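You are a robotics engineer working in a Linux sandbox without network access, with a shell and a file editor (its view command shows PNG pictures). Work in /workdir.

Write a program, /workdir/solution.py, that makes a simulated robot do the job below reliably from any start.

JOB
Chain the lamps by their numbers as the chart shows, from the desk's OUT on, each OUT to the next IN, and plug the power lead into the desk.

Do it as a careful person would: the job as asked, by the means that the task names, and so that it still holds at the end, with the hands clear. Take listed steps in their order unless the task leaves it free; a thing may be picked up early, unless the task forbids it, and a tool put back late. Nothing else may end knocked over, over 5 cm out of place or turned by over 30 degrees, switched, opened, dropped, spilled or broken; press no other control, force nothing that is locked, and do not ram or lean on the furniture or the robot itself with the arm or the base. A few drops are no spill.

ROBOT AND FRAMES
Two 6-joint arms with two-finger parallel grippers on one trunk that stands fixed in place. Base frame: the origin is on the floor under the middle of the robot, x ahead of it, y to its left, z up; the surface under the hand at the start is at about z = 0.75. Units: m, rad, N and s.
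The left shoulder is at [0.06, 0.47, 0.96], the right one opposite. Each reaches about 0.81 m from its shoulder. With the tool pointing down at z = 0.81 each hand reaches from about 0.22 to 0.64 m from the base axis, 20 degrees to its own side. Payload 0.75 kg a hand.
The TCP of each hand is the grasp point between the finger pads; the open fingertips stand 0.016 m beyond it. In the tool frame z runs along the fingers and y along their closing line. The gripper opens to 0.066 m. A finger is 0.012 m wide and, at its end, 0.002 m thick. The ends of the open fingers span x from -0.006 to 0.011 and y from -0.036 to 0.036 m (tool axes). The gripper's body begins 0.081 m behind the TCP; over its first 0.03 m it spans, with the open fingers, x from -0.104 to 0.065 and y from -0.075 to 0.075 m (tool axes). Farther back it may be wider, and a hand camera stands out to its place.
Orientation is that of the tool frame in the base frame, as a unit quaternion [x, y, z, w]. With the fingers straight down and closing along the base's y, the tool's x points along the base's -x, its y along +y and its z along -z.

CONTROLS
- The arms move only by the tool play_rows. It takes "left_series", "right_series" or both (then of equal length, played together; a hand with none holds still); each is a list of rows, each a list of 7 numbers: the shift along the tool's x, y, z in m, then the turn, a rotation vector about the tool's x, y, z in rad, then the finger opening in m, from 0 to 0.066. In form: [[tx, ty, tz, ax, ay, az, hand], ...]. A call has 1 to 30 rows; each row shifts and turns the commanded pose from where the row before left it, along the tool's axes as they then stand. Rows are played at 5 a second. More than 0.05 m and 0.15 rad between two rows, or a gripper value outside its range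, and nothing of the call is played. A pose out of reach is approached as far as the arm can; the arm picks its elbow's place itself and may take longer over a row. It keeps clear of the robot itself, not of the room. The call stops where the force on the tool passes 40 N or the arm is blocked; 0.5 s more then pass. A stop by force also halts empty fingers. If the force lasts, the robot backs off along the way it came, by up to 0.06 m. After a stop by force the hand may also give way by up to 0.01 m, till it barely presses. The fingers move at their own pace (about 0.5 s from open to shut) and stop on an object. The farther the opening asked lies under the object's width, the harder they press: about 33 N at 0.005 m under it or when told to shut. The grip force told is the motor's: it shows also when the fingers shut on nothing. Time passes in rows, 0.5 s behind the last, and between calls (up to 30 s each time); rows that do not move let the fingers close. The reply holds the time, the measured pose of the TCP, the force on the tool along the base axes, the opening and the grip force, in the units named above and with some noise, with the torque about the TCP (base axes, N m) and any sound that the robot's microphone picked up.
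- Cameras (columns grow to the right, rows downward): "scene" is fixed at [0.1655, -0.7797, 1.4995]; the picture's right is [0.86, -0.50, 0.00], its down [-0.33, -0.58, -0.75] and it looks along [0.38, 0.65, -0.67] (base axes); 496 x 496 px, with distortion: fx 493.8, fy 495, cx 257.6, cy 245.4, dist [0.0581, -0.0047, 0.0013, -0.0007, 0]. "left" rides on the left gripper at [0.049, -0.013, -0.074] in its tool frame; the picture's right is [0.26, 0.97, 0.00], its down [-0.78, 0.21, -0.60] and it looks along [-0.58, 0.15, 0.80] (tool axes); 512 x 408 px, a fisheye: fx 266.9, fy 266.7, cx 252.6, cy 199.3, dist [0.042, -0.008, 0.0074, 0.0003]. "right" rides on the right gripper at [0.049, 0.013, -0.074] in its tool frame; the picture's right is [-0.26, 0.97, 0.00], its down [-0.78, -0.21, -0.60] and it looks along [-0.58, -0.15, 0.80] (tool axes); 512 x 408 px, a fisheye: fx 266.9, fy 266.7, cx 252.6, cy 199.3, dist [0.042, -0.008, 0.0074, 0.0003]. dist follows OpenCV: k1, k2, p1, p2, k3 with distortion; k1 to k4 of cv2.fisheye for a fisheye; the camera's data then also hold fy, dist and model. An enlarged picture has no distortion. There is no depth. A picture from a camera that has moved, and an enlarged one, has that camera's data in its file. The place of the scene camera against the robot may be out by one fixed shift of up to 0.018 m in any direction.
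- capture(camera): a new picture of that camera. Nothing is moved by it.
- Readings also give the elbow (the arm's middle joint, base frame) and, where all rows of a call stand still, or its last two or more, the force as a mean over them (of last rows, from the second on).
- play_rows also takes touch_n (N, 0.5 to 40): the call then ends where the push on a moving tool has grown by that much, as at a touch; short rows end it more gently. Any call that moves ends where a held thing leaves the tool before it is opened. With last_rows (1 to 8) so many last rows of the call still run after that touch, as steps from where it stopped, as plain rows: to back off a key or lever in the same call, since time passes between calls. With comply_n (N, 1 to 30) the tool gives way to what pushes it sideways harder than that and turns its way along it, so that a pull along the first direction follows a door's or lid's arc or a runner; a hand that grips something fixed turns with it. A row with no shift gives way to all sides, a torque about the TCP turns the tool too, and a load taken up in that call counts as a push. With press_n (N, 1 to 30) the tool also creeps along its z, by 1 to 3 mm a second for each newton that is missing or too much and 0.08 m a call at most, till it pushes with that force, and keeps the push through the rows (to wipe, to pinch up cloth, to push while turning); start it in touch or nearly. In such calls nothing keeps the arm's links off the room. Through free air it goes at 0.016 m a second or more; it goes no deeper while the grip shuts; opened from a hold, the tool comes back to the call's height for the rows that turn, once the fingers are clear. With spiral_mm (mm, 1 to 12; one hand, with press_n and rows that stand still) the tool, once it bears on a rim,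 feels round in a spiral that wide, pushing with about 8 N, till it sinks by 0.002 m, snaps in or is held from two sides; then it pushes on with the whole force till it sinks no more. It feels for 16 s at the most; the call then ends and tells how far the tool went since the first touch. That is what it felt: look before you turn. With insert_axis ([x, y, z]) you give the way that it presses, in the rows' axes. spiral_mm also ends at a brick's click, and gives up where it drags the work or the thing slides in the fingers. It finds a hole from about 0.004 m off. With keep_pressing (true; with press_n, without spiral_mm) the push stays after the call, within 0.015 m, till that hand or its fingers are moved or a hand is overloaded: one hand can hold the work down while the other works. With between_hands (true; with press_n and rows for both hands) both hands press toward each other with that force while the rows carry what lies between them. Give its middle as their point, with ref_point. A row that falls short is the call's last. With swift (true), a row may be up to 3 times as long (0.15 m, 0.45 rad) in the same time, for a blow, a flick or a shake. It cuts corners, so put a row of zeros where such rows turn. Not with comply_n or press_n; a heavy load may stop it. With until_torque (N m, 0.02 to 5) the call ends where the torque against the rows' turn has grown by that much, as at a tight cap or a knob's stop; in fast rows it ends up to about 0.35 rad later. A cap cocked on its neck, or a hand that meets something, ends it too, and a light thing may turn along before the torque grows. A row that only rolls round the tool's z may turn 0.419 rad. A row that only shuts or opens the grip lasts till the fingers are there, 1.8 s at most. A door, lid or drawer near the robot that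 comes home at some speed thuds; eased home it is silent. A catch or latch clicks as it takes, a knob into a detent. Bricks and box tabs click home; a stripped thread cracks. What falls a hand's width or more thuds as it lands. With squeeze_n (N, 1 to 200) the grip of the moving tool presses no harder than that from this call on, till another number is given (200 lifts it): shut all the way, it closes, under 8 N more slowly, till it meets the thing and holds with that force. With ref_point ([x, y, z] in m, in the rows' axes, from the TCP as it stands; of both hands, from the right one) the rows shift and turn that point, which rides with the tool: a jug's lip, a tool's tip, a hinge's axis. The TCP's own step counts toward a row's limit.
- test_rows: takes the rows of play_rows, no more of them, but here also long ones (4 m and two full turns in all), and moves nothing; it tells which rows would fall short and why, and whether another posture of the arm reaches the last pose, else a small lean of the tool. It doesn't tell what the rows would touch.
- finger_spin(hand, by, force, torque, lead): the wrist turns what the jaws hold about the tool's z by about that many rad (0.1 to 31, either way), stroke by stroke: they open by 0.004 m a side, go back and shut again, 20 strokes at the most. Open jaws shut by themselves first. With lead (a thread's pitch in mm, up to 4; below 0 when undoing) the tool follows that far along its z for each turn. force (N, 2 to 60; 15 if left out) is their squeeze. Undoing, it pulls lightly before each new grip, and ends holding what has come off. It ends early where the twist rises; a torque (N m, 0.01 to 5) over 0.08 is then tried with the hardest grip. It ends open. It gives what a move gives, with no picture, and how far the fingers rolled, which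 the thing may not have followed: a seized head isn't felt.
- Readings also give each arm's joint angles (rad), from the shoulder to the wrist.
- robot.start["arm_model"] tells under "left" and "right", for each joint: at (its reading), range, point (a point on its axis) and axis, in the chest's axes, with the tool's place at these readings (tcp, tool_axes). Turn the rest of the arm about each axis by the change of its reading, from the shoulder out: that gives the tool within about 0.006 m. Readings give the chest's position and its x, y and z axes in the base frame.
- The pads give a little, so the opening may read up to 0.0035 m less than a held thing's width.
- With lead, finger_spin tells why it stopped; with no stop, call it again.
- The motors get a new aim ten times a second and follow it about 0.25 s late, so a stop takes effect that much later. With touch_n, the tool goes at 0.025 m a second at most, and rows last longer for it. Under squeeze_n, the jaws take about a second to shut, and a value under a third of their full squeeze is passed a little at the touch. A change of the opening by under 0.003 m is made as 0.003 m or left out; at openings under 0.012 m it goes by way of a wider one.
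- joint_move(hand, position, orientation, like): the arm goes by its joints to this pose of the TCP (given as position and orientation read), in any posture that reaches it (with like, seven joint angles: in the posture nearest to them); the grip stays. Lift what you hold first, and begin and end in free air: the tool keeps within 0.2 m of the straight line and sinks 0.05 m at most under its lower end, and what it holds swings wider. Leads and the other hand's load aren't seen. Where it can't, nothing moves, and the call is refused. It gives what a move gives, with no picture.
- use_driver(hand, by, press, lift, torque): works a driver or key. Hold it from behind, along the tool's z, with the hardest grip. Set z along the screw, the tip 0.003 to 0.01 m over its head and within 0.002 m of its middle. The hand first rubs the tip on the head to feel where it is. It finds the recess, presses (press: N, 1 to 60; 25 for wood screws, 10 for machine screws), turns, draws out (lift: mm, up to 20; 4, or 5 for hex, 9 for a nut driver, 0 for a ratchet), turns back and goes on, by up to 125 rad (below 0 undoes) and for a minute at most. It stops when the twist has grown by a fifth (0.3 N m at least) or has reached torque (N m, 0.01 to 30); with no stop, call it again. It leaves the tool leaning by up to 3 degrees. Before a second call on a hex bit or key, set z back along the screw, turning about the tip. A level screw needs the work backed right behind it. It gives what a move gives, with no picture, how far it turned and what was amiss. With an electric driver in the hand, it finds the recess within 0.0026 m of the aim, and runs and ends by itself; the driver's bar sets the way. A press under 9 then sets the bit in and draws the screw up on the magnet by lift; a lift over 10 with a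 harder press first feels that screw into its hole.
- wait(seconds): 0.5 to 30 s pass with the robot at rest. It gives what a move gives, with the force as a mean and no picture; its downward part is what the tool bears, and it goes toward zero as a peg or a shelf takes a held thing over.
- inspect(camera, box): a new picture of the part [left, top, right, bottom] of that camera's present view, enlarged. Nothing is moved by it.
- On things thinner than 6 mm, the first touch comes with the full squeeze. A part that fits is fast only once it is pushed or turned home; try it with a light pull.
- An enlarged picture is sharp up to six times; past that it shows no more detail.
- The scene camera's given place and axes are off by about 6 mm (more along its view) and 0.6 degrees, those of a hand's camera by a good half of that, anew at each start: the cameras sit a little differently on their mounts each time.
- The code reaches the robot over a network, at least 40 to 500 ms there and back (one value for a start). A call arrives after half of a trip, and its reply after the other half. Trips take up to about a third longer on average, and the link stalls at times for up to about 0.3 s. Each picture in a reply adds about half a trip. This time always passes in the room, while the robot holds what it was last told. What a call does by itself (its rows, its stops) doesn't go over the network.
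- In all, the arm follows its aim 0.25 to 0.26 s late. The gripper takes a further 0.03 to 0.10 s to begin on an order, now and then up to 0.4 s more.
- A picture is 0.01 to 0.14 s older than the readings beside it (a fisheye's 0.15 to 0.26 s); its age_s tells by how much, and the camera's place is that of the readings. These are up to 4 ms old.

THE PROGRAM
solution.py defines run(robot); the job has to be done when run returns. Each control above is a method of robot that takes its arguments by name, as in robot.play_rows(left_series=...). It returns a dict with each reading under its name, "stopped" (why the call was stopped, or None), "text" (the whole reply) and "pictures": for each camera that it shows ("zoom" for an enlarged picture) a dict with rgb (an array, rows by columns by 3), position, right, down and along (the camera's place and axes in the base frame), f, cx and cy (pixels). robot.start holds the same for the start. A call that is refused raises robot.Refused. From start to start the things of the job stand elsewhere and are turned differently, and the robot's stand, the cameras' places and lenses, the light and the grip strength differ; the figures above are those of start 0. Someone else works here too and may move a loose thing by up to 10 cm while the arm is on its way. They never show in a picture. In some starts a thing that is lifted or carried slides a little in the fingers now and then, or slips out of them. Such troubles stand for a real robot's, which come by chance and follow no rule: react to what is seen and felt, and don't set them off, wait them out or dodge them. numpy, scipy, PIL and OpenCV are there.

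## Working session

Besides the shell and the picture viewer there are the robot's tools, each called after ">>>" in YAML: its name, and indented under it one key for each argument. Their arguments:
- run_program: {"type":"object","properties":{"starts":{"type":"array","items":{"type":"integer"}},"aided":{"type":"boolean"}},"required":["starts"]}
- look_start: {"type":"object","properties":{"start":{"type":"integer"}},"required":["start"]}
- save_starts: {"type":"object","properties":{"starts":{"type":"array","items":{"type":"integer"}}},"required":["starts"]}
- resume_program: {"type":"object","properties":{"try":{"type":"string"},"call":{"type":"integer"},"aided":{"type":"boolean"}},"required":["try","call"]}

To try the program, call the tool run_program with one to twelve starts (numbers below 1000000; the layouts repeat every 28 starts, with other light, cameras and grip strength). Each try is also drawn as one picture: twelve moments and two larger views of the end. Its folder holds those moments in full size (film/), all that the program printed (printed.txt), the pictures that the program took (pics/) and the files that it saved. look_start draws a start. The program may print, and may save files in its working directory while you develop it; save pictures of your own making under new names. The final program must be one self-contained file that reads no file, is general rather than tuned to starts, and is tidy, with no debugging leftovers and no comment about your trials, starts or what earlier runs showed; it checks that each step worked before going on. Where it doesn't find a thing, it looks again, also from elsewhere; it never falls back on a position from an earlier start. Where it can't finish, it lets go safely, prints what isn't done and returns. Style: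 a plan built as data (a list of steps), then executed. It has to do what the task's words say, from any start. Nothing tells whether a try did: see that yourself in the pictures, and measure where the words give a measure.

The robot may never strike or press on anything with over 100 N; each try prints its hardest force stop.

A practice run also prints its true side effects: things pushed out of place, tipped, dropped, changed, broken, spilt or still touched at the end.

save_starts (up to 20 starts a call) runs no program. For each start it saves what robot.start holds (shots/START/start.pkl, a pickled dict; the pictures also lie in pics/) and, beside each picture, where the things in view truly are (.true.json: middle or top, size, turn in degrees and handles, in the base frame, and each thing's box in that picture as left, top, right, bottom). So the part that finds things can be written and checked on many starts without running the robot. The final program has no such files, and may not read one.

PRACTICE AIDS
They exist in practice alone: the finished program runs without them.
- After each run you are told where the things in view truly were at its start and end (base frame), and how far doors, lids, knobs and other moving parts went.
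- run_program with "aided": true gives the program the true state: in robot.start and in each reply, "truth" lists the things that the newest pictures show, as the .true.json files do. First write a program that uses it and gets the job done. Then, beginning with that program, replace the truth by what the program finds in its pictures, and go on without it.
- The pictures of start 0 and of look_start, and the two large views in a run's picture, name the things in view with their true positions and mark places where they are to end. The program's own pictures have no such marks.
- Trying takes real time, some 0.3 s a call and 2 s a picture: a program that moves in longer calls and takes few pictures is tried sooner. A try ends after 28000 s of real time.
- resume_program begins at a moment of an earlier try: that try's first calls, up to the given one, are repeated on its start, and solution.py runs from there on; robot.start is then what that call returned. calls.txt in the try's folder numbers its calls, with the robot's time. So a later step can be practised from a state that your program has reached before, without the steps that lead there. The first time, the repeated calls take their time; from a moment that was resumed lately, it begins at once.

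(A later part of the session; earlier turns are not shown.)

```bash
cd /workdir && cat src/c_rig.py
```

```text
# ---------------------------------------------------------------- the lamps and the desk
# A unit's frame stands on the bench under the middle of its front, x pointing into it.

LAMP_COUNT = 5
SOCKET_HEIGHT = 23.6 * MM
LABEL_CENTRE = np.array([19.3 * MM, 0, 50.9 * MM])
LABEL_HALF = (14.05 * MM, 18.05 * MM)
# Boxes round a unit's foot and head, and round a plug that sits in a socket.
UNIT_BLOCKS = np.array([[[0, -64, 0], [120, 64, 52]], [[33, -50, 0], [120, 50, 135]]]) * MM
PLUGGED_BLOCK = np.array([[-44, -8.5, -8], [0, 8.5, 8]]) * MM
LANE_LENGTH, LANE_HALF = 85 * MM, 25 * MM
DIGIT_SHAPES = """
    .........  .........  .........  .........  .........
    ...+#+...  ...+++...  ...+++...  ....+++..  ..+++++..
    ..+###...  ..#####..  ..#####..  ....###..  .+####+..
    ..+###...  .+#+.##+.  .+#+.##..  ...+###..  .+#+.....
    ...+##...  .....##..  .....##..  ...#+##..  .+#+++...
    ....##...  ....+##..  ...+##+..  ..#+.##..  .+#####..
    ....##...  ...+##...  ....+##..  .+#..##..  .....+#+.
    ....##...  ..+#+....  .....+#+.  .##+###+.  ......#+.
    ....##...  ..##.....  .+#+.+#+.  ..+++##+.  .+#+.+#..
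    ..#####+.  .+#####..  ..####+..  .....#+..  ..+###+..
    .........  .........  .........  .........  .........
    .........  .........  .........  .........  .........
""".split()
DIGITS = np.array([[".+#".index(cell) for cell in "".join(DIGIT_SHAPES[digit::LAMP_COUNT])]
                   for digit in range(LAMP_COUNT)])
DIGITS = unit_vector(DIGITS - DIGITS.mean(axis=1, keepdims=True))


@dataclass(eq=False)
class Socket:
    unit: "Unit" = field(repr=False)
    offset: float
    round: bool = False
    lead: str = None        # colour of the plug that sits in it
    clicked: bool = False

    @property
    def centre(self):
        return np.array([0, self.offset, SOCKET_HEIGHT])

    @property
    def pose(self):
        return self.unit.pose @ frame(self.centre)

    def hole(self, count=5):
        if not self.round:
            return rectangle(self.centre, Y * 6.5 * MM, Z * 4.5 * MM, -1, count)
        angles = np.linspace(0, 2 * np.pi, 3 * count, endpoint=False)[:, None]
        out = Y * np.cos(angles) + Z * np.sin(angles)
        return np.c_[self.centre + out * 3.25 * MM, np.cross(X, out), -out, 0 * angles]

    def outline(self, count=5):
        plate = rectangle(self.centre, Y * 13.05 * MM, Z * 10 * MM, count=count)
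        return plate if self.lead else np.vstack([plate, self.hole(count)])

    def looks_empty(self, view):
        return best_shift(view, view.grey, self.unit.pose, self.hole(), lattice(1, 1, 0),
                          depth=MM, enough=30)[1] > 0.7

    def intrusion(self, poses):
        """How far plugs at these poses reach into the lane that this socket's plug and cord need."""
        spine = np.array([[8 * MM, 0, 0, 1], [-12 * MM, 0, 0, 1], [-30 * MM, 0, 0, 1]]).T
        local = inverse(self.pose) @ poses @ spine
        inside = np.minimum(LANE_LENGTH + local[..., 0, :], LANE_HALF - np.abs(local[..., 1, :]))
        return np.maximum(inside.max(axis=-1), 0)


class Unit:
    """A lamp or the desk."""

    def __init__(self, pose, is_desk=False, dc_side=1):
        self.pose, self.is_desk = pose, is_desk
        half = 35 * MM if is_desk else 28 * MM
        self.sockets = [Socket(self, side * half, is_desk and side == dc_side) for side in (1, -1)]
        self.digit_scores = np.zeros(LAMP_COUNT)
        self.lettering = np.zeros(2)
        self.backed = True      # whether it stands against the rail behind the row

    def outline(self, _=None):
        parts = [socket.outline(8 if socket.lead else 5) for socket in self.sockets]
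        if not self.is_desk:
            parts.append(rectangle(LABEL_CENTRE, X * LABEL_HALF[0], Y * LABEL_HALF[1]))
        return np.vstack(parts)

    def fit(self, view, search, yaws=(0,)):
        """The unit's outline fitted within some millimetres of its place, or None."""
        edges, shifts = self.outline(), lattice(search, search, 0, step=1 if search < 15 else 2)
        rough = max((best_shift(view, view.grey, self.pose @ level((0, 0, 0), yaw), edges, shifts)
                     for yaw in yaws), key=lambda found: found[1])[0]
        fit = fit_outline(view, view.grey, rough, self.outline, [3 * MM] * 3 + [DEG, DEG, 3 * DEG],
                          (2.5, 1.5, 1, 0.8))
        return fit if fit.share > 0.7 and fit.agreeing.sum() >= 24 else None

    def follow(self, view):
        """Find the unit again where it may have slid to; gives its pose as seen, or None."""
        fit = self.fit(view, 10) or self.fit(view, 36, np.arange(-24, 25, 4) * DEG)
        if fit:
            self.pose = level((*fit.pose[:2, 3], BENCH), heading(fit.pose))
        return fit and fit.pose


def label_places(view):
    """Middles of the yellow number labels: yellow patches with print on them, amid black."""
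    red, green, blue = view.rgb.transpose(2, 0, 1)
    yellow = (red > 60) & (green > 0.65 * red) & (green < 1.15 * red) & (blue < 0.55 * green)
    places = []
    for contour in cv2.findContours(yellow.astype(np.uint8), cv2.RETR_EXTERNAL,
                                    cv2.CHAIN_APPROX_NONE)[0]:
        hull = cv2.convexHull(contour)
        if cv2.contourArea(hull) < 60 or not view.shows(hull[:, 0].astype(float)).all():
            continue
        points = view.on_level(hull[:, 0], BENCH + LABEL_CENTRE[2])
        middle, sides, _ = cv2.minAreaRect((points[:, :2] / MM).astype(np.float32))
        patch = cv2.fillConvexPoly(np.zeros(yellow.shape, np.uint8), hull, 1)
        rim = cv2.dilate(patch, np.ones((9, 9))) > cv2.dilate(patch, np.ones((5, 5)))
        amid_black = np.median(view.rgb[rim][:, 1]) < 0.55 * np.median(green[patch > 0])
        if 18 < min(sides) < 42 and 26 < max(sides) < 58 and amid_black:
            places.append(np.r_[np.array(middle) * MM, BENCH + LABEL_CENTRE[2]])
    return places


def label_print(view, pose):
    """The print on a lamp's label, upright, 12 by 9 cells, with mean 0 and length 1."""
    down, right = np.meshgrid(np.linspace(12, -12, 48), np.linspace(9, -9, 36), indexing="ij")
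    pixels = view.project(place(pose, LABEL_CENTRE + np.dstack([down, right, 0 * down]) * MM))
    if not view.shows(pixels).all():
        return None
    ink = -cv2.resize(sample(view.rgb[..., 0], pixels), (9, 12), interpolation=cv2.INTER_AREA)
    return unit_vector((ink - ink.mean()).ravel())


class Rig:
    """The row of lamps with the desk, and the calibration of both arms against it."""

    ERROR_SPREAD = np.r_[[1.5 * DEG] * 3, [3 * DEG] * 3, [3 * MM] * 3, [0.7 * DEG] * 3, [3 * MM] * 3]
    PICTURE_SPREAD = np.r_[[0.5 * MM] * 3, [0.15 * DEG] * 3]

    def __init__(self, hands):
        self.hands = hands
        self.units = []
        self.sightings = []

    @property
    def front(self):
        """The x of the row's foremost face."""
        return min(unit.pose[0, 3] for unit in self.units)

    def front_at(self, y):
        """The x of the row's face beside some places."""
        units = sorted(self.units, key=lambda unit: unit.pose[1, 3])
        return np.interp(y, *np.array([unit.pose[1::-1, 3] for unit in units]).T)

    @property
    def lamps(self):
        return [unit for unit in self.units if not unit.is_desk]

    @property
    def desk(self):
        return next((unit for unit in self.units if unit.is_desk), None)

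    @property
    def sockets(self):
        return [socket for unit in self.units for socket in unit.sockets]

    @property
    def yaw(self):
        return np.median([heading(unit.pose) for unit in self.units])

    def note_gaps(self):
        """Mark the units that stand ahead of the others, and so clear of the rail."""
        depths = [unit.pose[:3, 3] @ turn(Z * self.yaw)[:, 0] for unit in self.units]
        for unit, depth in zip(self.units, depths):
            unit.backed = depth > sorted(depths)[-2] - 4 * MM

    def numbered_lamps(self):
        """The lamps in the order of their numbers."""
        lamps = self.lamps
        rows = linear_sum_assignment(np.array([lamp.digit_scores for lamp in lamps]).T, True)[1]
        return [lamps[row] for row in rows]

    def clearance(self, tool, opening):
        """How far the gripper at this pose stays from the units and the plugs in them."""
        fingers = [finger_body(opening, side, 50 * MM, 0) for side in (1, -1)]
        points = place(tool, np.vstack([*fingers, GRIPPER_HULL]))
        blocks = [(unit.pose, block) for unit in self.units for block in UNIT_BLOCKS]
        blocks += [(socket.pose, PLUGGED_BLOCK) for socket in self.sockets if socket.lead]
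        gaps = []
        for pose, (low, high) in blocks:
            local = place(inverse(pose), points)
            gaps.append(np.maximum(low - local, local - high).max(axis=1).min())
        return min(gaps)

    def record(self, hand, view, fits):
        """Keep what a picture told of some units, and adjust the whole to it."""
        seen = [(unit, inverse(view.pose) @ fit.pose, fit.weights / 2, fit.target / 2)
                for unit, fit in fits]
        self.sightings.append((hand, view.joints, seen))
        self.adjust()
        hand.locate(view)

    def adjust(self):
        """Least squares over the arms' errors and the units' places, by all sightings."""
        size = 15 * len(self.hands) + 3 * len(self.units)
        for _ in range(3):
            normal, pull = np.eye(size) * 1e-3, np.zeros(size)
            for index, hand in enumerate(self.hands):
                own = np.arange(15) + 15 * index
                normal[own, own] += self.ERROR_SPREAD ** -2
                pull[own] -= hand.errors * self.ERROR_SPREAD ** -2
            for sighting in self.sightings:
                rows, wanted = self.equations(*sighting, size)
                normal += rows.T @ rows
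                pull += rows.T @ wanted
            change = np.linalg.solve(normal, pull)
            for index, hand in enumerate(self.hands):
                hand.errors = hand.errors + change[15 * index:15 * index + 15]
            for unit, (x, y, yaw) in zip(self.units, change[15 * len(self.hands):].reshape(-1, 3)):
                unit.pose = unit.pose @ motion(np.array([x, y, 0, 0, 0, yaw]))

    def equations(self, hand, joints, seen, size):
        """Whitened rows that one picture adds to the adjustment."""
        tool = hand.true_pose(joints)
        effect = np.column_stack([between(tool, hand.true_pose(joints, hand.errors + change))
                                  for change in np.eye(15) * 1e-5]) / 1e-5
        rows, loose, wanted = np.zeros((6 * len(seen), size)), [], []
        for index, (unit, measured, weights, target) in enumerate(seen):
            local = inverse(unit.pose) @ tool
            rotation, origin = local[:3, :3], local[:3, 3]
            carried = -weights @ np.block([[rotation, np.cross(origin, rotation.T).T],
                                           [np.zeros((3, 3)), rotation]])
            own = 15 * self.hands.index(hand)
            its = 15 * len(self.hands) + 3 * self.units.index(unit)
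            rows[6 * index:6 * index + 6, own:own + 15] = carried @ effect
            rows[6 * index:6 * index + 6, its:its + 3] = weights[:, [0, 1, 5]]
            loose.append(carried * self.PICTURE_SPREAD)
            wanted.append(target - weights @ between(tool @ hand.mount @ measured, unit.pose))
        loose = np.vstack(loose)
        whiten = np.linalg.inv(np.linalg.cholesky(np.eye(len(loose)) + loose @ loose.T))
        return whiten @ rows, whiten @ np.concatenate(wanted)

    def sight_lamps(self, hand, view):
        """Find the lamps of a near picture by their labels; gives how many it showed."""
        fits = []
        for centre in label_places(view):
            if np.linalg.norm(centre - view.eye) > 0.27:
                continue
            lamp, pose = Unit(None), level(centre - LABEL_CENTRE)
            edges, spread = lamp.outline(), [20 * MM] * 3 + [4 * DEG] * 3
            label = edges[-20:]
            pose = fit_outline(view, view.rgb[..., 0], pose, lambda _: label, spread, (5, 3, 2)).pose
            shifts = lattice(0, 6, 6)
            rough = best_shift(view, view.grey, pose, edges[:-20], shifts)[0]
            rough = fit_outline(view, view.grey, rough, lambda _: edges[:-20], spread, (2, 1.5)).pose
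            fit = fit_outline(view, view.grey, rough, lamp.outline, spread, (3, 2, 1.5, 1, 1),
                              prior=level(pose[:3, 3]))
            if fit.share < 0.8 or fit.visible.mean() < 0.8:
                continue
            known = [unit for unit in self.units
                     if abs(unit.pose[1, 3] - fit.pose[1, 3]) < 55 * MM and not unit.is_desk]
            if known:
                lamp = known[0]
            else:
                lamp.pose = level((*fit.pose[:2, 3], BENCH))
                self.units.append(lamp)
            fits.append((lamp, fit))
            self.read(view, lamp, fit.pose)
        if fits:
            self.record(hand, view, fits)
        return len(fits)

    @staticmethod
    def read(view, lamp, pose):
        """Add up the evidence for a lamp's number and for which socket has the wider word."""
        weight = (0.15 / np.linalg.norm(pose[:3, 3] - view.eye)) ** 2
        printed = label_print(view, pose)
        if printed is not None:
            lamp.digit_scores += weight * (DIGITS @ printed)
        flanks = np.array(list(product([0], np.r_[-15:-9, 10:16], np.arange(14, 22)))) * MM
        for index, socket in enumerate(lamp.sockets):
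            pixels = view.project(place(pose, socket.centre + flanks))
            lamp.lettering[index] += weight * sample(view.grey, pixels).mean()

    def sight_desk(self, hand, view):
        """Look for the desk's pair of sockets beside the lamps; tells whether it is there."""
        lamps_y = np.array([unit.pose[1, 3] for unit in self.units])
        along = np.arange(-0.15, 0.15, 1.5 * MM) + view.eye[1]
        along = along[np.abs(along[:, None] - lamps_y).min(axis=1) > 0.1]
        if not len(along):
            return False
        shifts = np.array(list(product(np.arange(-25, 40, 1.5) * MM, along, [0])))
        found = []
        for dc_side in (1, -1):
            desk = Unit(None, True, dc_side)
            pose, score = best_shift(view, view.grey, level((self.front, 0, BENCH)),
                                     desk.outline()[::2], shifts)
            found.append((score, pose, desk))
        _, pose, desk = max(found, key=lambda entry: entry[0])
        fit = fit_outline(view, view.grey, pose, desk.outline, [4 * MM] * 3 + [1.5 * DEG] * 3,
                          (2, 1.5, 1, 1))
        if fit.share < 0.8 or fit.visible.mean() < 0.8:
            return False
        desk.pose = level((*fit.pose[:2, 3], BENCH))
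        self.units.append(desk)
        self.record(hand, view, [(desk, fit)])
        return True

    def sight_again(self, hand, view):
        """Use the known units that a picture shows clearly to refine the calibration."""
        fits = [(unit, unit.fit(view, 5)) for unit in self.units
                if np.linalg.norm(unit.pose[:3, 3] - view.eye) < 0.3]
        fits = [(unit, fit) for unit, fit in fits if fit and fit.share > 0.8]
        if fits:
            self.record(hand, view, fits)
```

```bash
cd /workdir && cat src/d_plugs.py
```

```text
# ---------------------------------------------------------------- plugs
# A plug's frame sits in the middle of its body's front, x pointing along its tip.

POWER = "black"
HUES = {"yellow": (56, 13), "orange": (29, 12), "red": (1, 14), "blue": (215, 22)}
LEAD_COLOURS = (*HUES, "white")
BENCH_COLOUR = np.array([101.0, 140.0, 122.0])
# How far a plug's pose may be off, along and about its axes.
OVERVIEW_SPREAD = np.r_[4 * MM, 4 * MM, MM, 2 * DEG, 2 * DEG, 8 * DEG]
LYING_SPREAD = np.r_[3 * MM, 3 * MM, 2.5 * MM, 4 * DEG, 4 * DEG, 6 * DEG]
SEATED_SPREAD = np.r_[5 * MM, 0.5 * MM, 0.1 * MM, DEG, 0.2 * DEG, 3 * DEG]


def box(back, front, width, height):
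    """Low and high corner of a box round the x axis, from millimetres."""
    return np.array([[back, -width / 2, -height / 2], [front, width / 2, height / 2]]) * MM


BODY = box(-31.5, 0, 17, 15.2)
BOOT = box(-38, -31, 8.5, 8.5)
CORD_END = box(-60, -38, 6.5, 6.5)
LEAD_TIP = box(0, 11, 11.9, 8)
POWER_TIP = box(0, 8.5, 4.4, 4.4)


def balanced(view):
    """The picture, scaled so that the bench has its usual colour."""
    red, green, blue = view.rgb.transpose(2, 0, 1)
    bench = (green > 1.17 * red) & (green > 1.02 * blue) & (blue > 0.97 * red) & (green > 45)
    if bench.mean() < 0.02:
        return view.rgb
    usual = np.median(view.rgb[bench], axis=0)
    tint = BENCH_COLOUR / usual * usual[1] / BENCH_COLOUR[1]
    lit = np.percentile(green[bench], 70) / 1.05
    return (view.rgb * tint * BENCH_COLOUR[1] / lit).astype(np.float32)


def colour_masks(view, leeway=1.0):
    """For each colour of lead, and for the bench, the pixels that have it."""
    smooth = cv2.GaussianBlur(balanced(view), (0, 0), 0.7)
    hue, saturation, value = cv2.cvtColor(smooth / 255, cv2.COLOR_RGB2HSV).transpose(2, 0, 1)

    def near(middle, half):
        return np.abs((hue - middle + 180) % 360 - 180) < half

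    masks = {colour: near(middle, half * leeway) & (saturation > 0.43 / leeway) & (value > 0.2)
             for colour, (middle, half) in HUES.items()}
    masks["bench"] = near(150, 35) & (saturation > 0.16) & (value > 0.17)
    masks["white"] = (saturation < 0.22) & (value > 0.52 / leeway ** 0.5) & ~masks["bench"]
    masks[POWER] = (value < 0.36 * leeway ** 0.5) & (saturation < 0.3) & ~masks["bench"] | (value < 0.14)
    return masks


def other_cords(view, colour, among):
    """Mask of what has one of some colours, other than this one, over at least a cord's width."""
    masks = colour_masks(view)
    width = int(np.clip(view.focal[0] / 130, 2, 6))
    found = np.zeros(view.grey.shape, np.uint8)
    for other in set(among) - {colour}:
        found |= cv2.erode(masks[other].astype(np.uint8), np.ones((width, width)))
    return cv2.dilate(found, np.ones((2 * width, 2 * width)))


def colour_strength(view, colour):
    """An image that is high on things of this colour and low on the bench."""
    red, green, blue = balanced(view).transpose(2, 0, 1)
    total = red + green + blue + 100
    if colour == POWER:
        return np.minimum(400 * (red - green) / total, 0) - 0.3 * np.maximum(green, 50)
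    if colour == "white":
        return np.minimum(600 * (red - green) / total, 0) + 0.5 * np.minimum(red, 140)
    if colour == "blue":
        excess = 400 * (blue - 0.6 * green - 0.4 * red) / total
    elif colour == "yellow":
        excess = 300 * (red - blue) / total + 14
    else:
        excess = 300 * (red - 0.5 * green - 0.5 * blue) / total + 18
    return 80 * np.tanh(excess / 60)


def silhouette(eye, low, high, rounding=0.0, count=6):
    """Outline of a box with rounded edges, as seen from a point of its own frame."""
    low, high = np.array(low) + rounding, np.array(high) - rounding
    parts = []
    for along in range(3):
        first, second = (along + 1) % 3, (along + 2) % 3
        for signs in product((-1, 1), repeat=2):
            start = low.copy()
            start[[first, second]] = np.where(np.array(signs) > 0, high[[first, second]],
                                              low[[first, second]])
            facing = (eye - start)[[first, second]] * signs > 0
            if facing[0] != facing[1]:
                axis = np.eye(3)[along]
                out = unit_vector(np.cross(axis, eye - start))
                out *= np.sign(out[[first, second]] @ signs)
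                start += out * rounding
                parts.append(segment(start, start + axis * (high - low), out,
                                     count * (2 if along == 0 else 1), 0.85))
    return np.vstack(parts)


def barrel_rim(eye, length, radius):
    """Outline of the end of a round tip, as seen from a point of its own frame."""
    angles = np.arctan2(eye[1], eye[2]) + np.linspace(-1, 1, 12)[:, None]
    out = Y * np.sin(angles) + Z * np.cos(angles)
    return np.c_[X * length + out * radius, np.cross(X, out), out, 0 * angles]


@dataclass(eq=False)
class Plug:
    colour: str
    pose: np.ndarray
    quality: float = 0.0
    tipless: bool = False           # a fit has found no tip where one should show
    overview: "Overview" = None     # the map on which it was found

    @property
    def tip(self):
        return POWER_TIP if self.colour == POWER else LEAD_TIP

    @property
    def middle(self):
        return place(self.pose, BODY.mean(axis=0))

    @property
    def lying(self):
        """The plug's pose on the bench: level, unless it is clearly propped up."""
        middle = np.r_[self.middle[:2], max(self.middle[2], BENCH + BODY[1, 2])]
        pitch = -self.pose[2, 0] if abs(self.pose[2, 0]) > 5 * DEG else 0
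        return (level(middle, heading(self.pose)) @ frame(rotation=turn(Y * pitch))
                @ frame(-BODY.mean(axis=0)))

    def outline(self, view, pose, with_tip=False, any_change=False):
        """The plug's outline; the black one's front end shows against dark things by its gloss."""
        eye = place(inverse(pose), view.eye)
        body = silhouette(eye, *BODY, 1.7 * MM, 10)
        body = body[~pierces(eye, body[:, :3], *BOOT) & ~pierces(eye, body[:, :3], *CORD_END)]
        body[:, 9] = any_change or (self.colour == POWER) & (body[:, 0] > -8 * MM)
        if not with_tip:
            return body
        tip = (barrel_rim(eye, *self.tip[1, :2]) if self.colour == POWER
               else silhouette(eye, *self.tip, count=10))
        tip[:, 9] = 1
        return np.vstack([body, tip[~pierces(eye, tip[:, :3], *BODY)]])

    def shift(self, view, search, with_tip=False):
        """Put the plug where its outline shows best, within some millimetres along its axes."""
        self.pose = best_shift(view, colour_strength(view, self.colour), self.pose,
                               self.outline(view, self.pose, with_tip),
                               lattice(*search) @ self.pose[:3, :3].T, depth=MM, toll=0.005)[0]

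    def refine(self, view, spread, reaches, prior=None, **outline):
        """Fit the plug's outline to a picture; tells whether the plug is there."""
        fit = fit_outline(view, colour_strength(view, self.colour), self.pose,
                          lambda pose: self.outline(view, pose, **outline), spread, reaches,
                          prior, least=2.5)
        self.pose, self.quality = fit.pose, fit.share
        on_tip = fit.visible & (fit.edges[:, 0] > 0)
        self.tipless = on_tip.sum() >= 15 and fit.agreeing[on_tip].mean() < 0.2
        return self.quality > 0.5 and self.coloured_share(view) > 0.5

    def coloured_share(self, view):
        """How much of the body's visible part has about the plug's colour."""
        body = view.outline(place(self.pose, corners(BODY[0] + 2 * MM, BODY[1] - 2 * MM)))
        visible = (body > 0) & (view.blocked == 0)
        return colour_masks(view, 2.0)[self.colour][visible].mean() if visible.any() else 0.0

    def follow(self, view, search):
        """Find the lying plug again within some millimetres; tells whether it is there."""
        view.blocked |= other_cords(view, self.colour, HUES)
        start = self.pose
        for rise, spread in ((0, LYING_SPREAD), (6, 2 * LYING_SPREAD)):
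            self.pose = start
            self.shift(view, (search, search, rise))
            if self.refine(view, spread, (2.5, 1.5, 1, 0.6)):
                return True
        return False

    def search_slid(self, view, pivot):
        """The pose that shows best if the plug has slid and pitched between the fingers."""
        image, edges = colour_strength(view, self.colour), self.outline(view, self.pose)
        shifts = lattice(10.5, 0, 6, step=1.5) @ self.pose[:3, :3].T
        poses = [self.pose @ frame(X * pivot, turn(Y * pitch)) @ frame(-X * pivot)
                 for pitch in np.arange(-24, 25, 6) * DEG]
        return max((best_shift(view, image, pose, edges, shifts, depth=MM, toll=0.005)
                    for pose in poses), key=lambda found: found[1])[0]

    def standing_out(self, view, mouth):
        """How far the plug stands out of a socket, judged by its part that is clear of the plate."""
        seated = Plug(self.colour, mouth @ level((0, 0, 0), between(mouth, self.pose)[5]))
        view.blocked = view.blocked | view.outline(place(mouth, corners(*box(-9, 0, 28, 24))))
        seated.shift(view, (8, 0, 0))
        seen = seated.refine(view, SEATED_SPREAD, (2, 1, 0.6))
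        return -between(mouth, (seated if seen else self).pose)[0]

    def is_covered(self, view, rear):
        """Whether another lead's cord lies on the plug's top, ahead of some place on it."""
        top = corners((rear, -6.5 * MM, BODY[1, 2]), (-MM, 6.5 * MM, BODY[1, 2]))
        others = other_cords(view, self.colour, HUES if self.colour == POWER else LEAD_COLOURS)
        return others[view.outline(place(self.pose, top)) > 0].mean() > 0.12

    def hide(self, view):
        """Mark the part of a picture that the plug covers."""
        for part in (BODY, self.tip):
            grown = corners(part[0] - 0.5 * MM, part[1] + 0.5 * MM)
            view.blocked = view.blocked | view.outline(place(self.pose, grown))


def distinct(plugs):
    """Of plugs that were seen more than once, the clearest sighting; the clearest plugs first."""
    kept = []
    for plug in sorted(plugs, key=lambda plug: -plug.quality):
        if all(np.linalg.norm(plug.middle - other.middle) > 22 * MM for other in kept):
            kept.append(plug)
    return kept


class Overview:
    """A map of the bench before the row, from a picture that looks down on it."""

    CELL = 2 * MM

    def __init__(self, view, front):
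        self.view = view
        self.corner = np.array([front - 180 * self.CELL, view.eye[1] - 150 * self.CELL, 0])
        self.ground = self.corner + np.dstack([*np.mgrid[:180, :300] * self.CELL,
                                               np.full((180, 300), BENCH + 9 * MM)])
        pixels = view.project(self.ground)
        self.shown = np.pad(view.shows(pixels)[1:-1, 1:-1], 1).astype(np.float32)
        self.layers = {name: sample(mask.astype(np.float32), pixels) * self.shown
                       for name, mask in colour_masks(view).items()}
        bench = cv2.erode((self.layers["bench"] > 0.5).astype(np.uint8), np.ones((5, 5)))
        if bench.any():
            cv2.fillConvexPoly(bench, cv2.convexHull(cv2.findNonZero(bench)), 1)
        self.on_bench = bench > 0

    def at(self, layer, points):
        return sample(layer, (points - self.corner)[..., 1::-1] / self.CELL)

    def likeness(self, colour, filled, middles, yaws):
        """How much like a plug it looks at each of these places, for each of these headings."""
        own = self.layers[colour]
        turns = np.array([turn(Z * yaw) for yaw in yaws])

        def patch(layer, aheads, asides):
            points = np.array(list(product(aheads, asides, [0]))) * MM - BODY.mean(axis=0)
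            return self.at(layer, middles[:, None, None] + points @ turns.transpose(0, 2, 1))

        length, width, fan = range(-29, -2, 5), (-6, -2, 2, 6), range(-8, 9, 2)
        body = patch(filled, length, width).mean(axis=2)
        cord = patch(own, (-48,), fan).max(axis=2)
        whole = patch(self.shown, (-44, 14), (0,)).min(axis=2)
        score = (body - 0.5 * patch(own, length, (-13, 13)).mean(axis=2)
                 + 0.2 * patch(filled, (-35, -38), (-2, 2)).mean(axis=2)
                 - 0.3 * patch(own, (-38, -42), (-8, 8)).mean(axis=2)
                 + 0.3 * (cord - patch(own, (18,), fan).max(axis=2))
                 - 0.2 * patch(own, (5, 8), (-7, 7)).mean(axis=2)
                 - 0.2 * patch(self.layers["bench"], (3, 6), (-1, 1)).mean(axis=2))
        return (score * (body > 0.65) * (patch(own, length, width).mean(axis=2) > 0.4)
                * (np.maximum(cord, whole) > 0.4))

    def plugs(self, colour):
        """The loose plugs of a colour, the clearest first."""
        own = self.layers[colour]
        others = np.max([self.layers[other] for other in LEAD_COLOURS if other != colour], axis=0)
        filled = np.maximum(own, 0.8 * others)
        middles = self.ground[(cv2.blur(filled, (5, 5)) > 0.7) & (cv2.blur(own, (9, 9)) > 0.35)
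                              & self.on_bench & (cv2.blur(own, (21, 21)) < 0.7)]
        if not len(middles):
            return []
        yaws = np.arange(-180, 180, 10) * DEG
        scores = self.likeness(colour, filled, middles, yaws)
        view = copy(self.view)
        view.blocked = view.blocked | other_cords(view, colour, HUES)
        plugs = []
        for _ in range(3):
            index, which = np.unravel_index(scores.argmax(), scores.shape)
            if scores[index, which] < 0.8:
                break
            middle = level((*middles[index, :2], BENCH + BODY[1, 2]), yaws[which])
            # A white plug may look longer by its shiny tip.
            fits = [Plug(colour, middle @ frame(-BODY.mean(axis=0) - X * back * MM), overview=self)
                    for back in ((0, 6) if colour == "white" else (0,))]
            for plug in fits:
                plug.refine(view, OVERVIEW_SPREAD, (3, 2, 1.5))
            plug = max(fits, key=lambda plug: plug.quality)
            if plug.quality > 0.45:
                plugs.append(plug)
            local = np.abs(place(inverse(middle), middles))
            scores[(local[:, 0] < 28 * MM) & (local[:, 1] < 13 * MM)] = 0
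        return distinct(plugs)

    def clutter(self, plug):
        """A layer of all that lies on the bench but this plug and the end of its cord."""
        view = copy(self.view)
        view.blocked = np.zeros_like(view.blocked)
        for low, high in (BODY, plug.tip, BOOT, box(-75, -38, 22, 8)):
            view.blocked |= view.outline(place(plug.pose, corners(low - 1.5 * MM, high + 1.5 * MM)))
        bare = (self.layers["bench"] < 0.5) & (self.shown > 0)
        other = np.max([layer for colour, layer in self.layers.items()
                        if colour not in (plug.colour, "bench", "white", POWER)], axis=0) > 0.5
        return (other | bare & view.shows(view.project(self.ground))).astype(np.float32)
```

```bash
cd /workdir && cat src/e_dock.py
```

```text
# ---------------------------------------------------------------- holding a plug and pushing it home

# Between these readings the fingers hold a plug by top and bottom, by its sides, or askew.
HELD_GAPS = np.array([13.0, 14.9, 17.5, 23.5]) * MM
HELD_SPREAD = np.r_[2.5 * MM, MM, 2.5 * MM, 1.5 * DEG, 4 * DEG, 1.5 * DEG]
STAND_OFF = 30 * MM
# Force, pitch and yaw of each push; the wiggles free a plug that has wedged.
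PUSHES = ((12, 0, 0), (14, 0, 0), (16, 0, 0), (19, 0, 0), (22, 0, 0), (22, 0, 4), (22, 0, -4),
          (22, -4, 0), (25, 0, 0), (25, 0, 7), (25, 0, -7), (25, -4, 0), (28, 0, 0))
HARDEST_READING = 35        # the robot backs off by itself a little above this force
NUDGES = np.array([(0, 0), (0, 0), (0, 0.9), (0, -0.9), (0.8, 0), (-0.8, 0), (0, 1.8),
                   (0, -1.8)]) * MM


@dataclass(frozen=True)
class Grasp:
    """How a hand takes a plug by its sides."""
    hand: Hand
    tilt: float                 # how far the fingers lean towards the plug's tip
    skew: float = 0.0           # a turn against the plug, which the shutting fingers take out
    along: float = -17 * MM     # where on the body the fingers end
    snug: bool = False          # less open and higher up, to miss cords beside the plug

    @property
    def opening(self):
        return (25 + 14 * abs(np.sin(self.skew)) if self.snug else 34) * MM

    @property
    def pose(self):
        """The tool's pose in the plug's frame."""
        height = ((-1.0 if self.snug else -4.8) + 5.15 * np.sin(self.tilt)) * MM
        return (pointing((self.along, 0, height), self.tilt, self.skew)
                @ frame((-np.mean(FINGER_SPAN), 0, -FINGER_END)))

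    @property
    def shut(self):
        """The grasp once the fingers have turned the plug their way."""
        return replace(self, skew=np.pi * round(self.skew / np.pi))


class Hold:
    """A plug in a hand."""

    def __init__(self, grasp, plug):
        self.grasp, self.hand, self.plug = grasp.shut, grasp.hand, plug
        pinched = place(inverse(self.hand.pose) @ plug.pose, X * grasp.along) * (1, 0, 1)
        # The plug's pose in the tool's frame.
        self.seat = frame(pinched, self.grasp.pose[:3, :3].T) @ frame(-X * grasp.along)
        self.covered = False
        self.check()

    @property
    def pose(self):
        return self.hand.pose @ self.seat

    @property
    def on_its_side(self):
        return self.hand.gap < HELD_GAPS[1]

    @property
    def by_its_sides(self):
        return HELD_GAPS[1] <= self.hand.gap < HELD_GAPS[2]

    def tool_for(self, plug_pose):
        return plug_pose @ inverse(self.seat)

    def check(self):
        if not HELD_GAPS[0] < self.hand.gap < HELD_GAPS[-1]:
            raise Failure(f"the fingers don't hold the {self.plug.colour} plug")

    def fit(self, view, search, with_tip):
        plug = self.plug
        plug.pose = view.tool @ self.seat
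        if plug.colour == POWER:
            plug.shift(view, search, with_tip)
            return plug.refine(view, HELD_SPREAD * 0.6, (1.5, 1, 0.6, 0.5), with_tip=with_tip)
        plug.shift(view, search)
        rough = plug.pose
        plug.refine(view, HELD_SPREAD, (1.5, 1))
        return plug.refine(view, HELD_SPREAD, (0.8, 0.5, 0.4), rough, with_tip=with_tip,
                           any_change=True)

    def look(self, with_tip=True):
        """Measure how the plug sits in the fingers; gives the picture with the plug masked."""
        self.check()
        plug = self.plug
        view = self.hand.look(place(self.pose, -X * 2 * MM), half=95)
        fingers = view.blocked
        if plug.colour != POWER:    # a coloured plug stands out against the farther finger
            view.blocked = self.hand.finger_mask(view, np.sign(self.hand.mount[1, 3]))
        view.blocked = view.blocked | other_cords(view, plug.colour, HUES)
        seen = self.fit(view, (6, 1, 1), with_tip)
        if not seen or plug.quality < 0.7:
            plug.pose = view.tool @ self.seat
            self.seat = inverse(view.tool) @ plug.search_slid(view, self.grasp.along)
            seen = self.fit(view, (2, 1, 1), with_tip)
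        if not seen:
            raise Failure(f"the {plug.colour} plug isn't seen in the fingers")
        self.seat = inverse(view.tool) @ plug.pose
        self.covered = plug.tipless or plug.is_covered(view, self.grasp.along - 4 * MM)
        view.blocked = fingers
        plug.hide(view)
        return view


class Docking:
    """Leads a held plug into a socket, by pictures that show both."""

    def __init__(self, hold, socket):
        self.hold, self.hand, self.socket = hold, hold.hand, socket
        self.mouth = socket.pose
        self.length = hold.plug.tip[1, 0]
        self.hand.heard_snap = False

    @property
    def tip(self):
        """Where the plug's tip is, from the middle of the socket's mouth."""
        return place(inverse(self.mouth) @ self.hold.pose, X * self.length)

    def tool_at(self, depth, across=(0, 0), lean=(0, 0, 0)):
        tip = self.mouth @ frame((depth, *across), turn(lean))
        return self.hold.tool_for(tip @ frame(-X * self.length))

    def observe(self, search=3, with_tip=True):
        """Measure the plug and the socket anew; tells whether the socket was seen."""
        view = self.hold.look(with_tip)
        edges = self.socket.outline(10)
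        edges[:, :3] -= self.socket.centre
        rough = best_shift(view, view.grey, self.mouth, edges,
                           lattice(search, search, 0, step=0.5), depth=0.7 * MM)[0]
        spread = np.r_[3 * MM, 3 * MM, MM if search < 5 else 2 * MM, [0.3 * DEG] * 3]
        fit = fit_outline(view, view.grey, rough, lambda _: edges, spread, (1, 0.6, 0.5))
        seen = fit.share > 0.6 and fit.agreeing.sum() >= 12
        if seen:
            self.mouth = frame(fit.pose[:3, 3], self.mouth[:3, :3])
        return seen

    def press(self, depth, across, force, lean=(0, 0, 0)):
        contact = self.mouth @ frame((depth - 4 * MM, *across))
        return self.hand.press(self.tool_at(depth, across, lean), contact, force)

    def line_up(self, across):
        """Bring the tip close before the mouth, each joint moving the way it will go on."""
        for depth, learn in ((-15, 0.9), (-10, 0.6)):
            self.hand.glide(self.tool_at(depth * MM, across), learn)
        for depth in (-6, -4.5, -3.5, -3.5):
            self.hand.glide(self.tool_at(depth * MM, across), 0.5)
            self.observe(with_tip=not self.socket.round)
            if np.abs(self.tip[1:] - across).max() < MM:
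                break

    def try_entry(self, across):
        """Press lightly; tells whether the tip has gone into the mouth."""
        self.hand.glide(self.tool_at(-MM, across))
        for depth, force in ((1, 2), (2, 5)):
            self.press(depth * MM, across, force)
        self.observe(search=4, with_tip=False)
        for force in (8, 10):
            self.press(self.tip[0] + 2 * MM, self.tip[1:], force)
        return self.tip[0] > MM

    def enter(self):
        """Set the tip into the mouth; after a miss it draws back and tries a little beside."""
        for across in NUDGES:
            self.hand.glide(self.tool_at(-STAND_OFF))
            if not self.observe(search=14):
                raise Failure("the socket isn't seen past the plug")
            self.line_up(across)
            if self.try_entry(across):
                self.socket.unit.pose[:2, 3] += (self.mouth - self.socket.pose)[:2, 3]
                return
            self.press(self.tip[0] - 4 * MM, self.tip[1:], -3)
        raise Failure("the plug doesn't go into the socket")

    def push_home(self):
        """Push harder and harder; tells whether the plug has clicked."""
        for force, *lean in PUSHES:
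            if self.hand.heard_snap or np.linalg.norm(self.hand.force) > HARDEST_READING:
                break
            if self.press(self.tip[0] + 2 * MM, self.tip[1:], force, np.r_[0, lean] * DEG):
                break
        return self.hand.heard_snap
```

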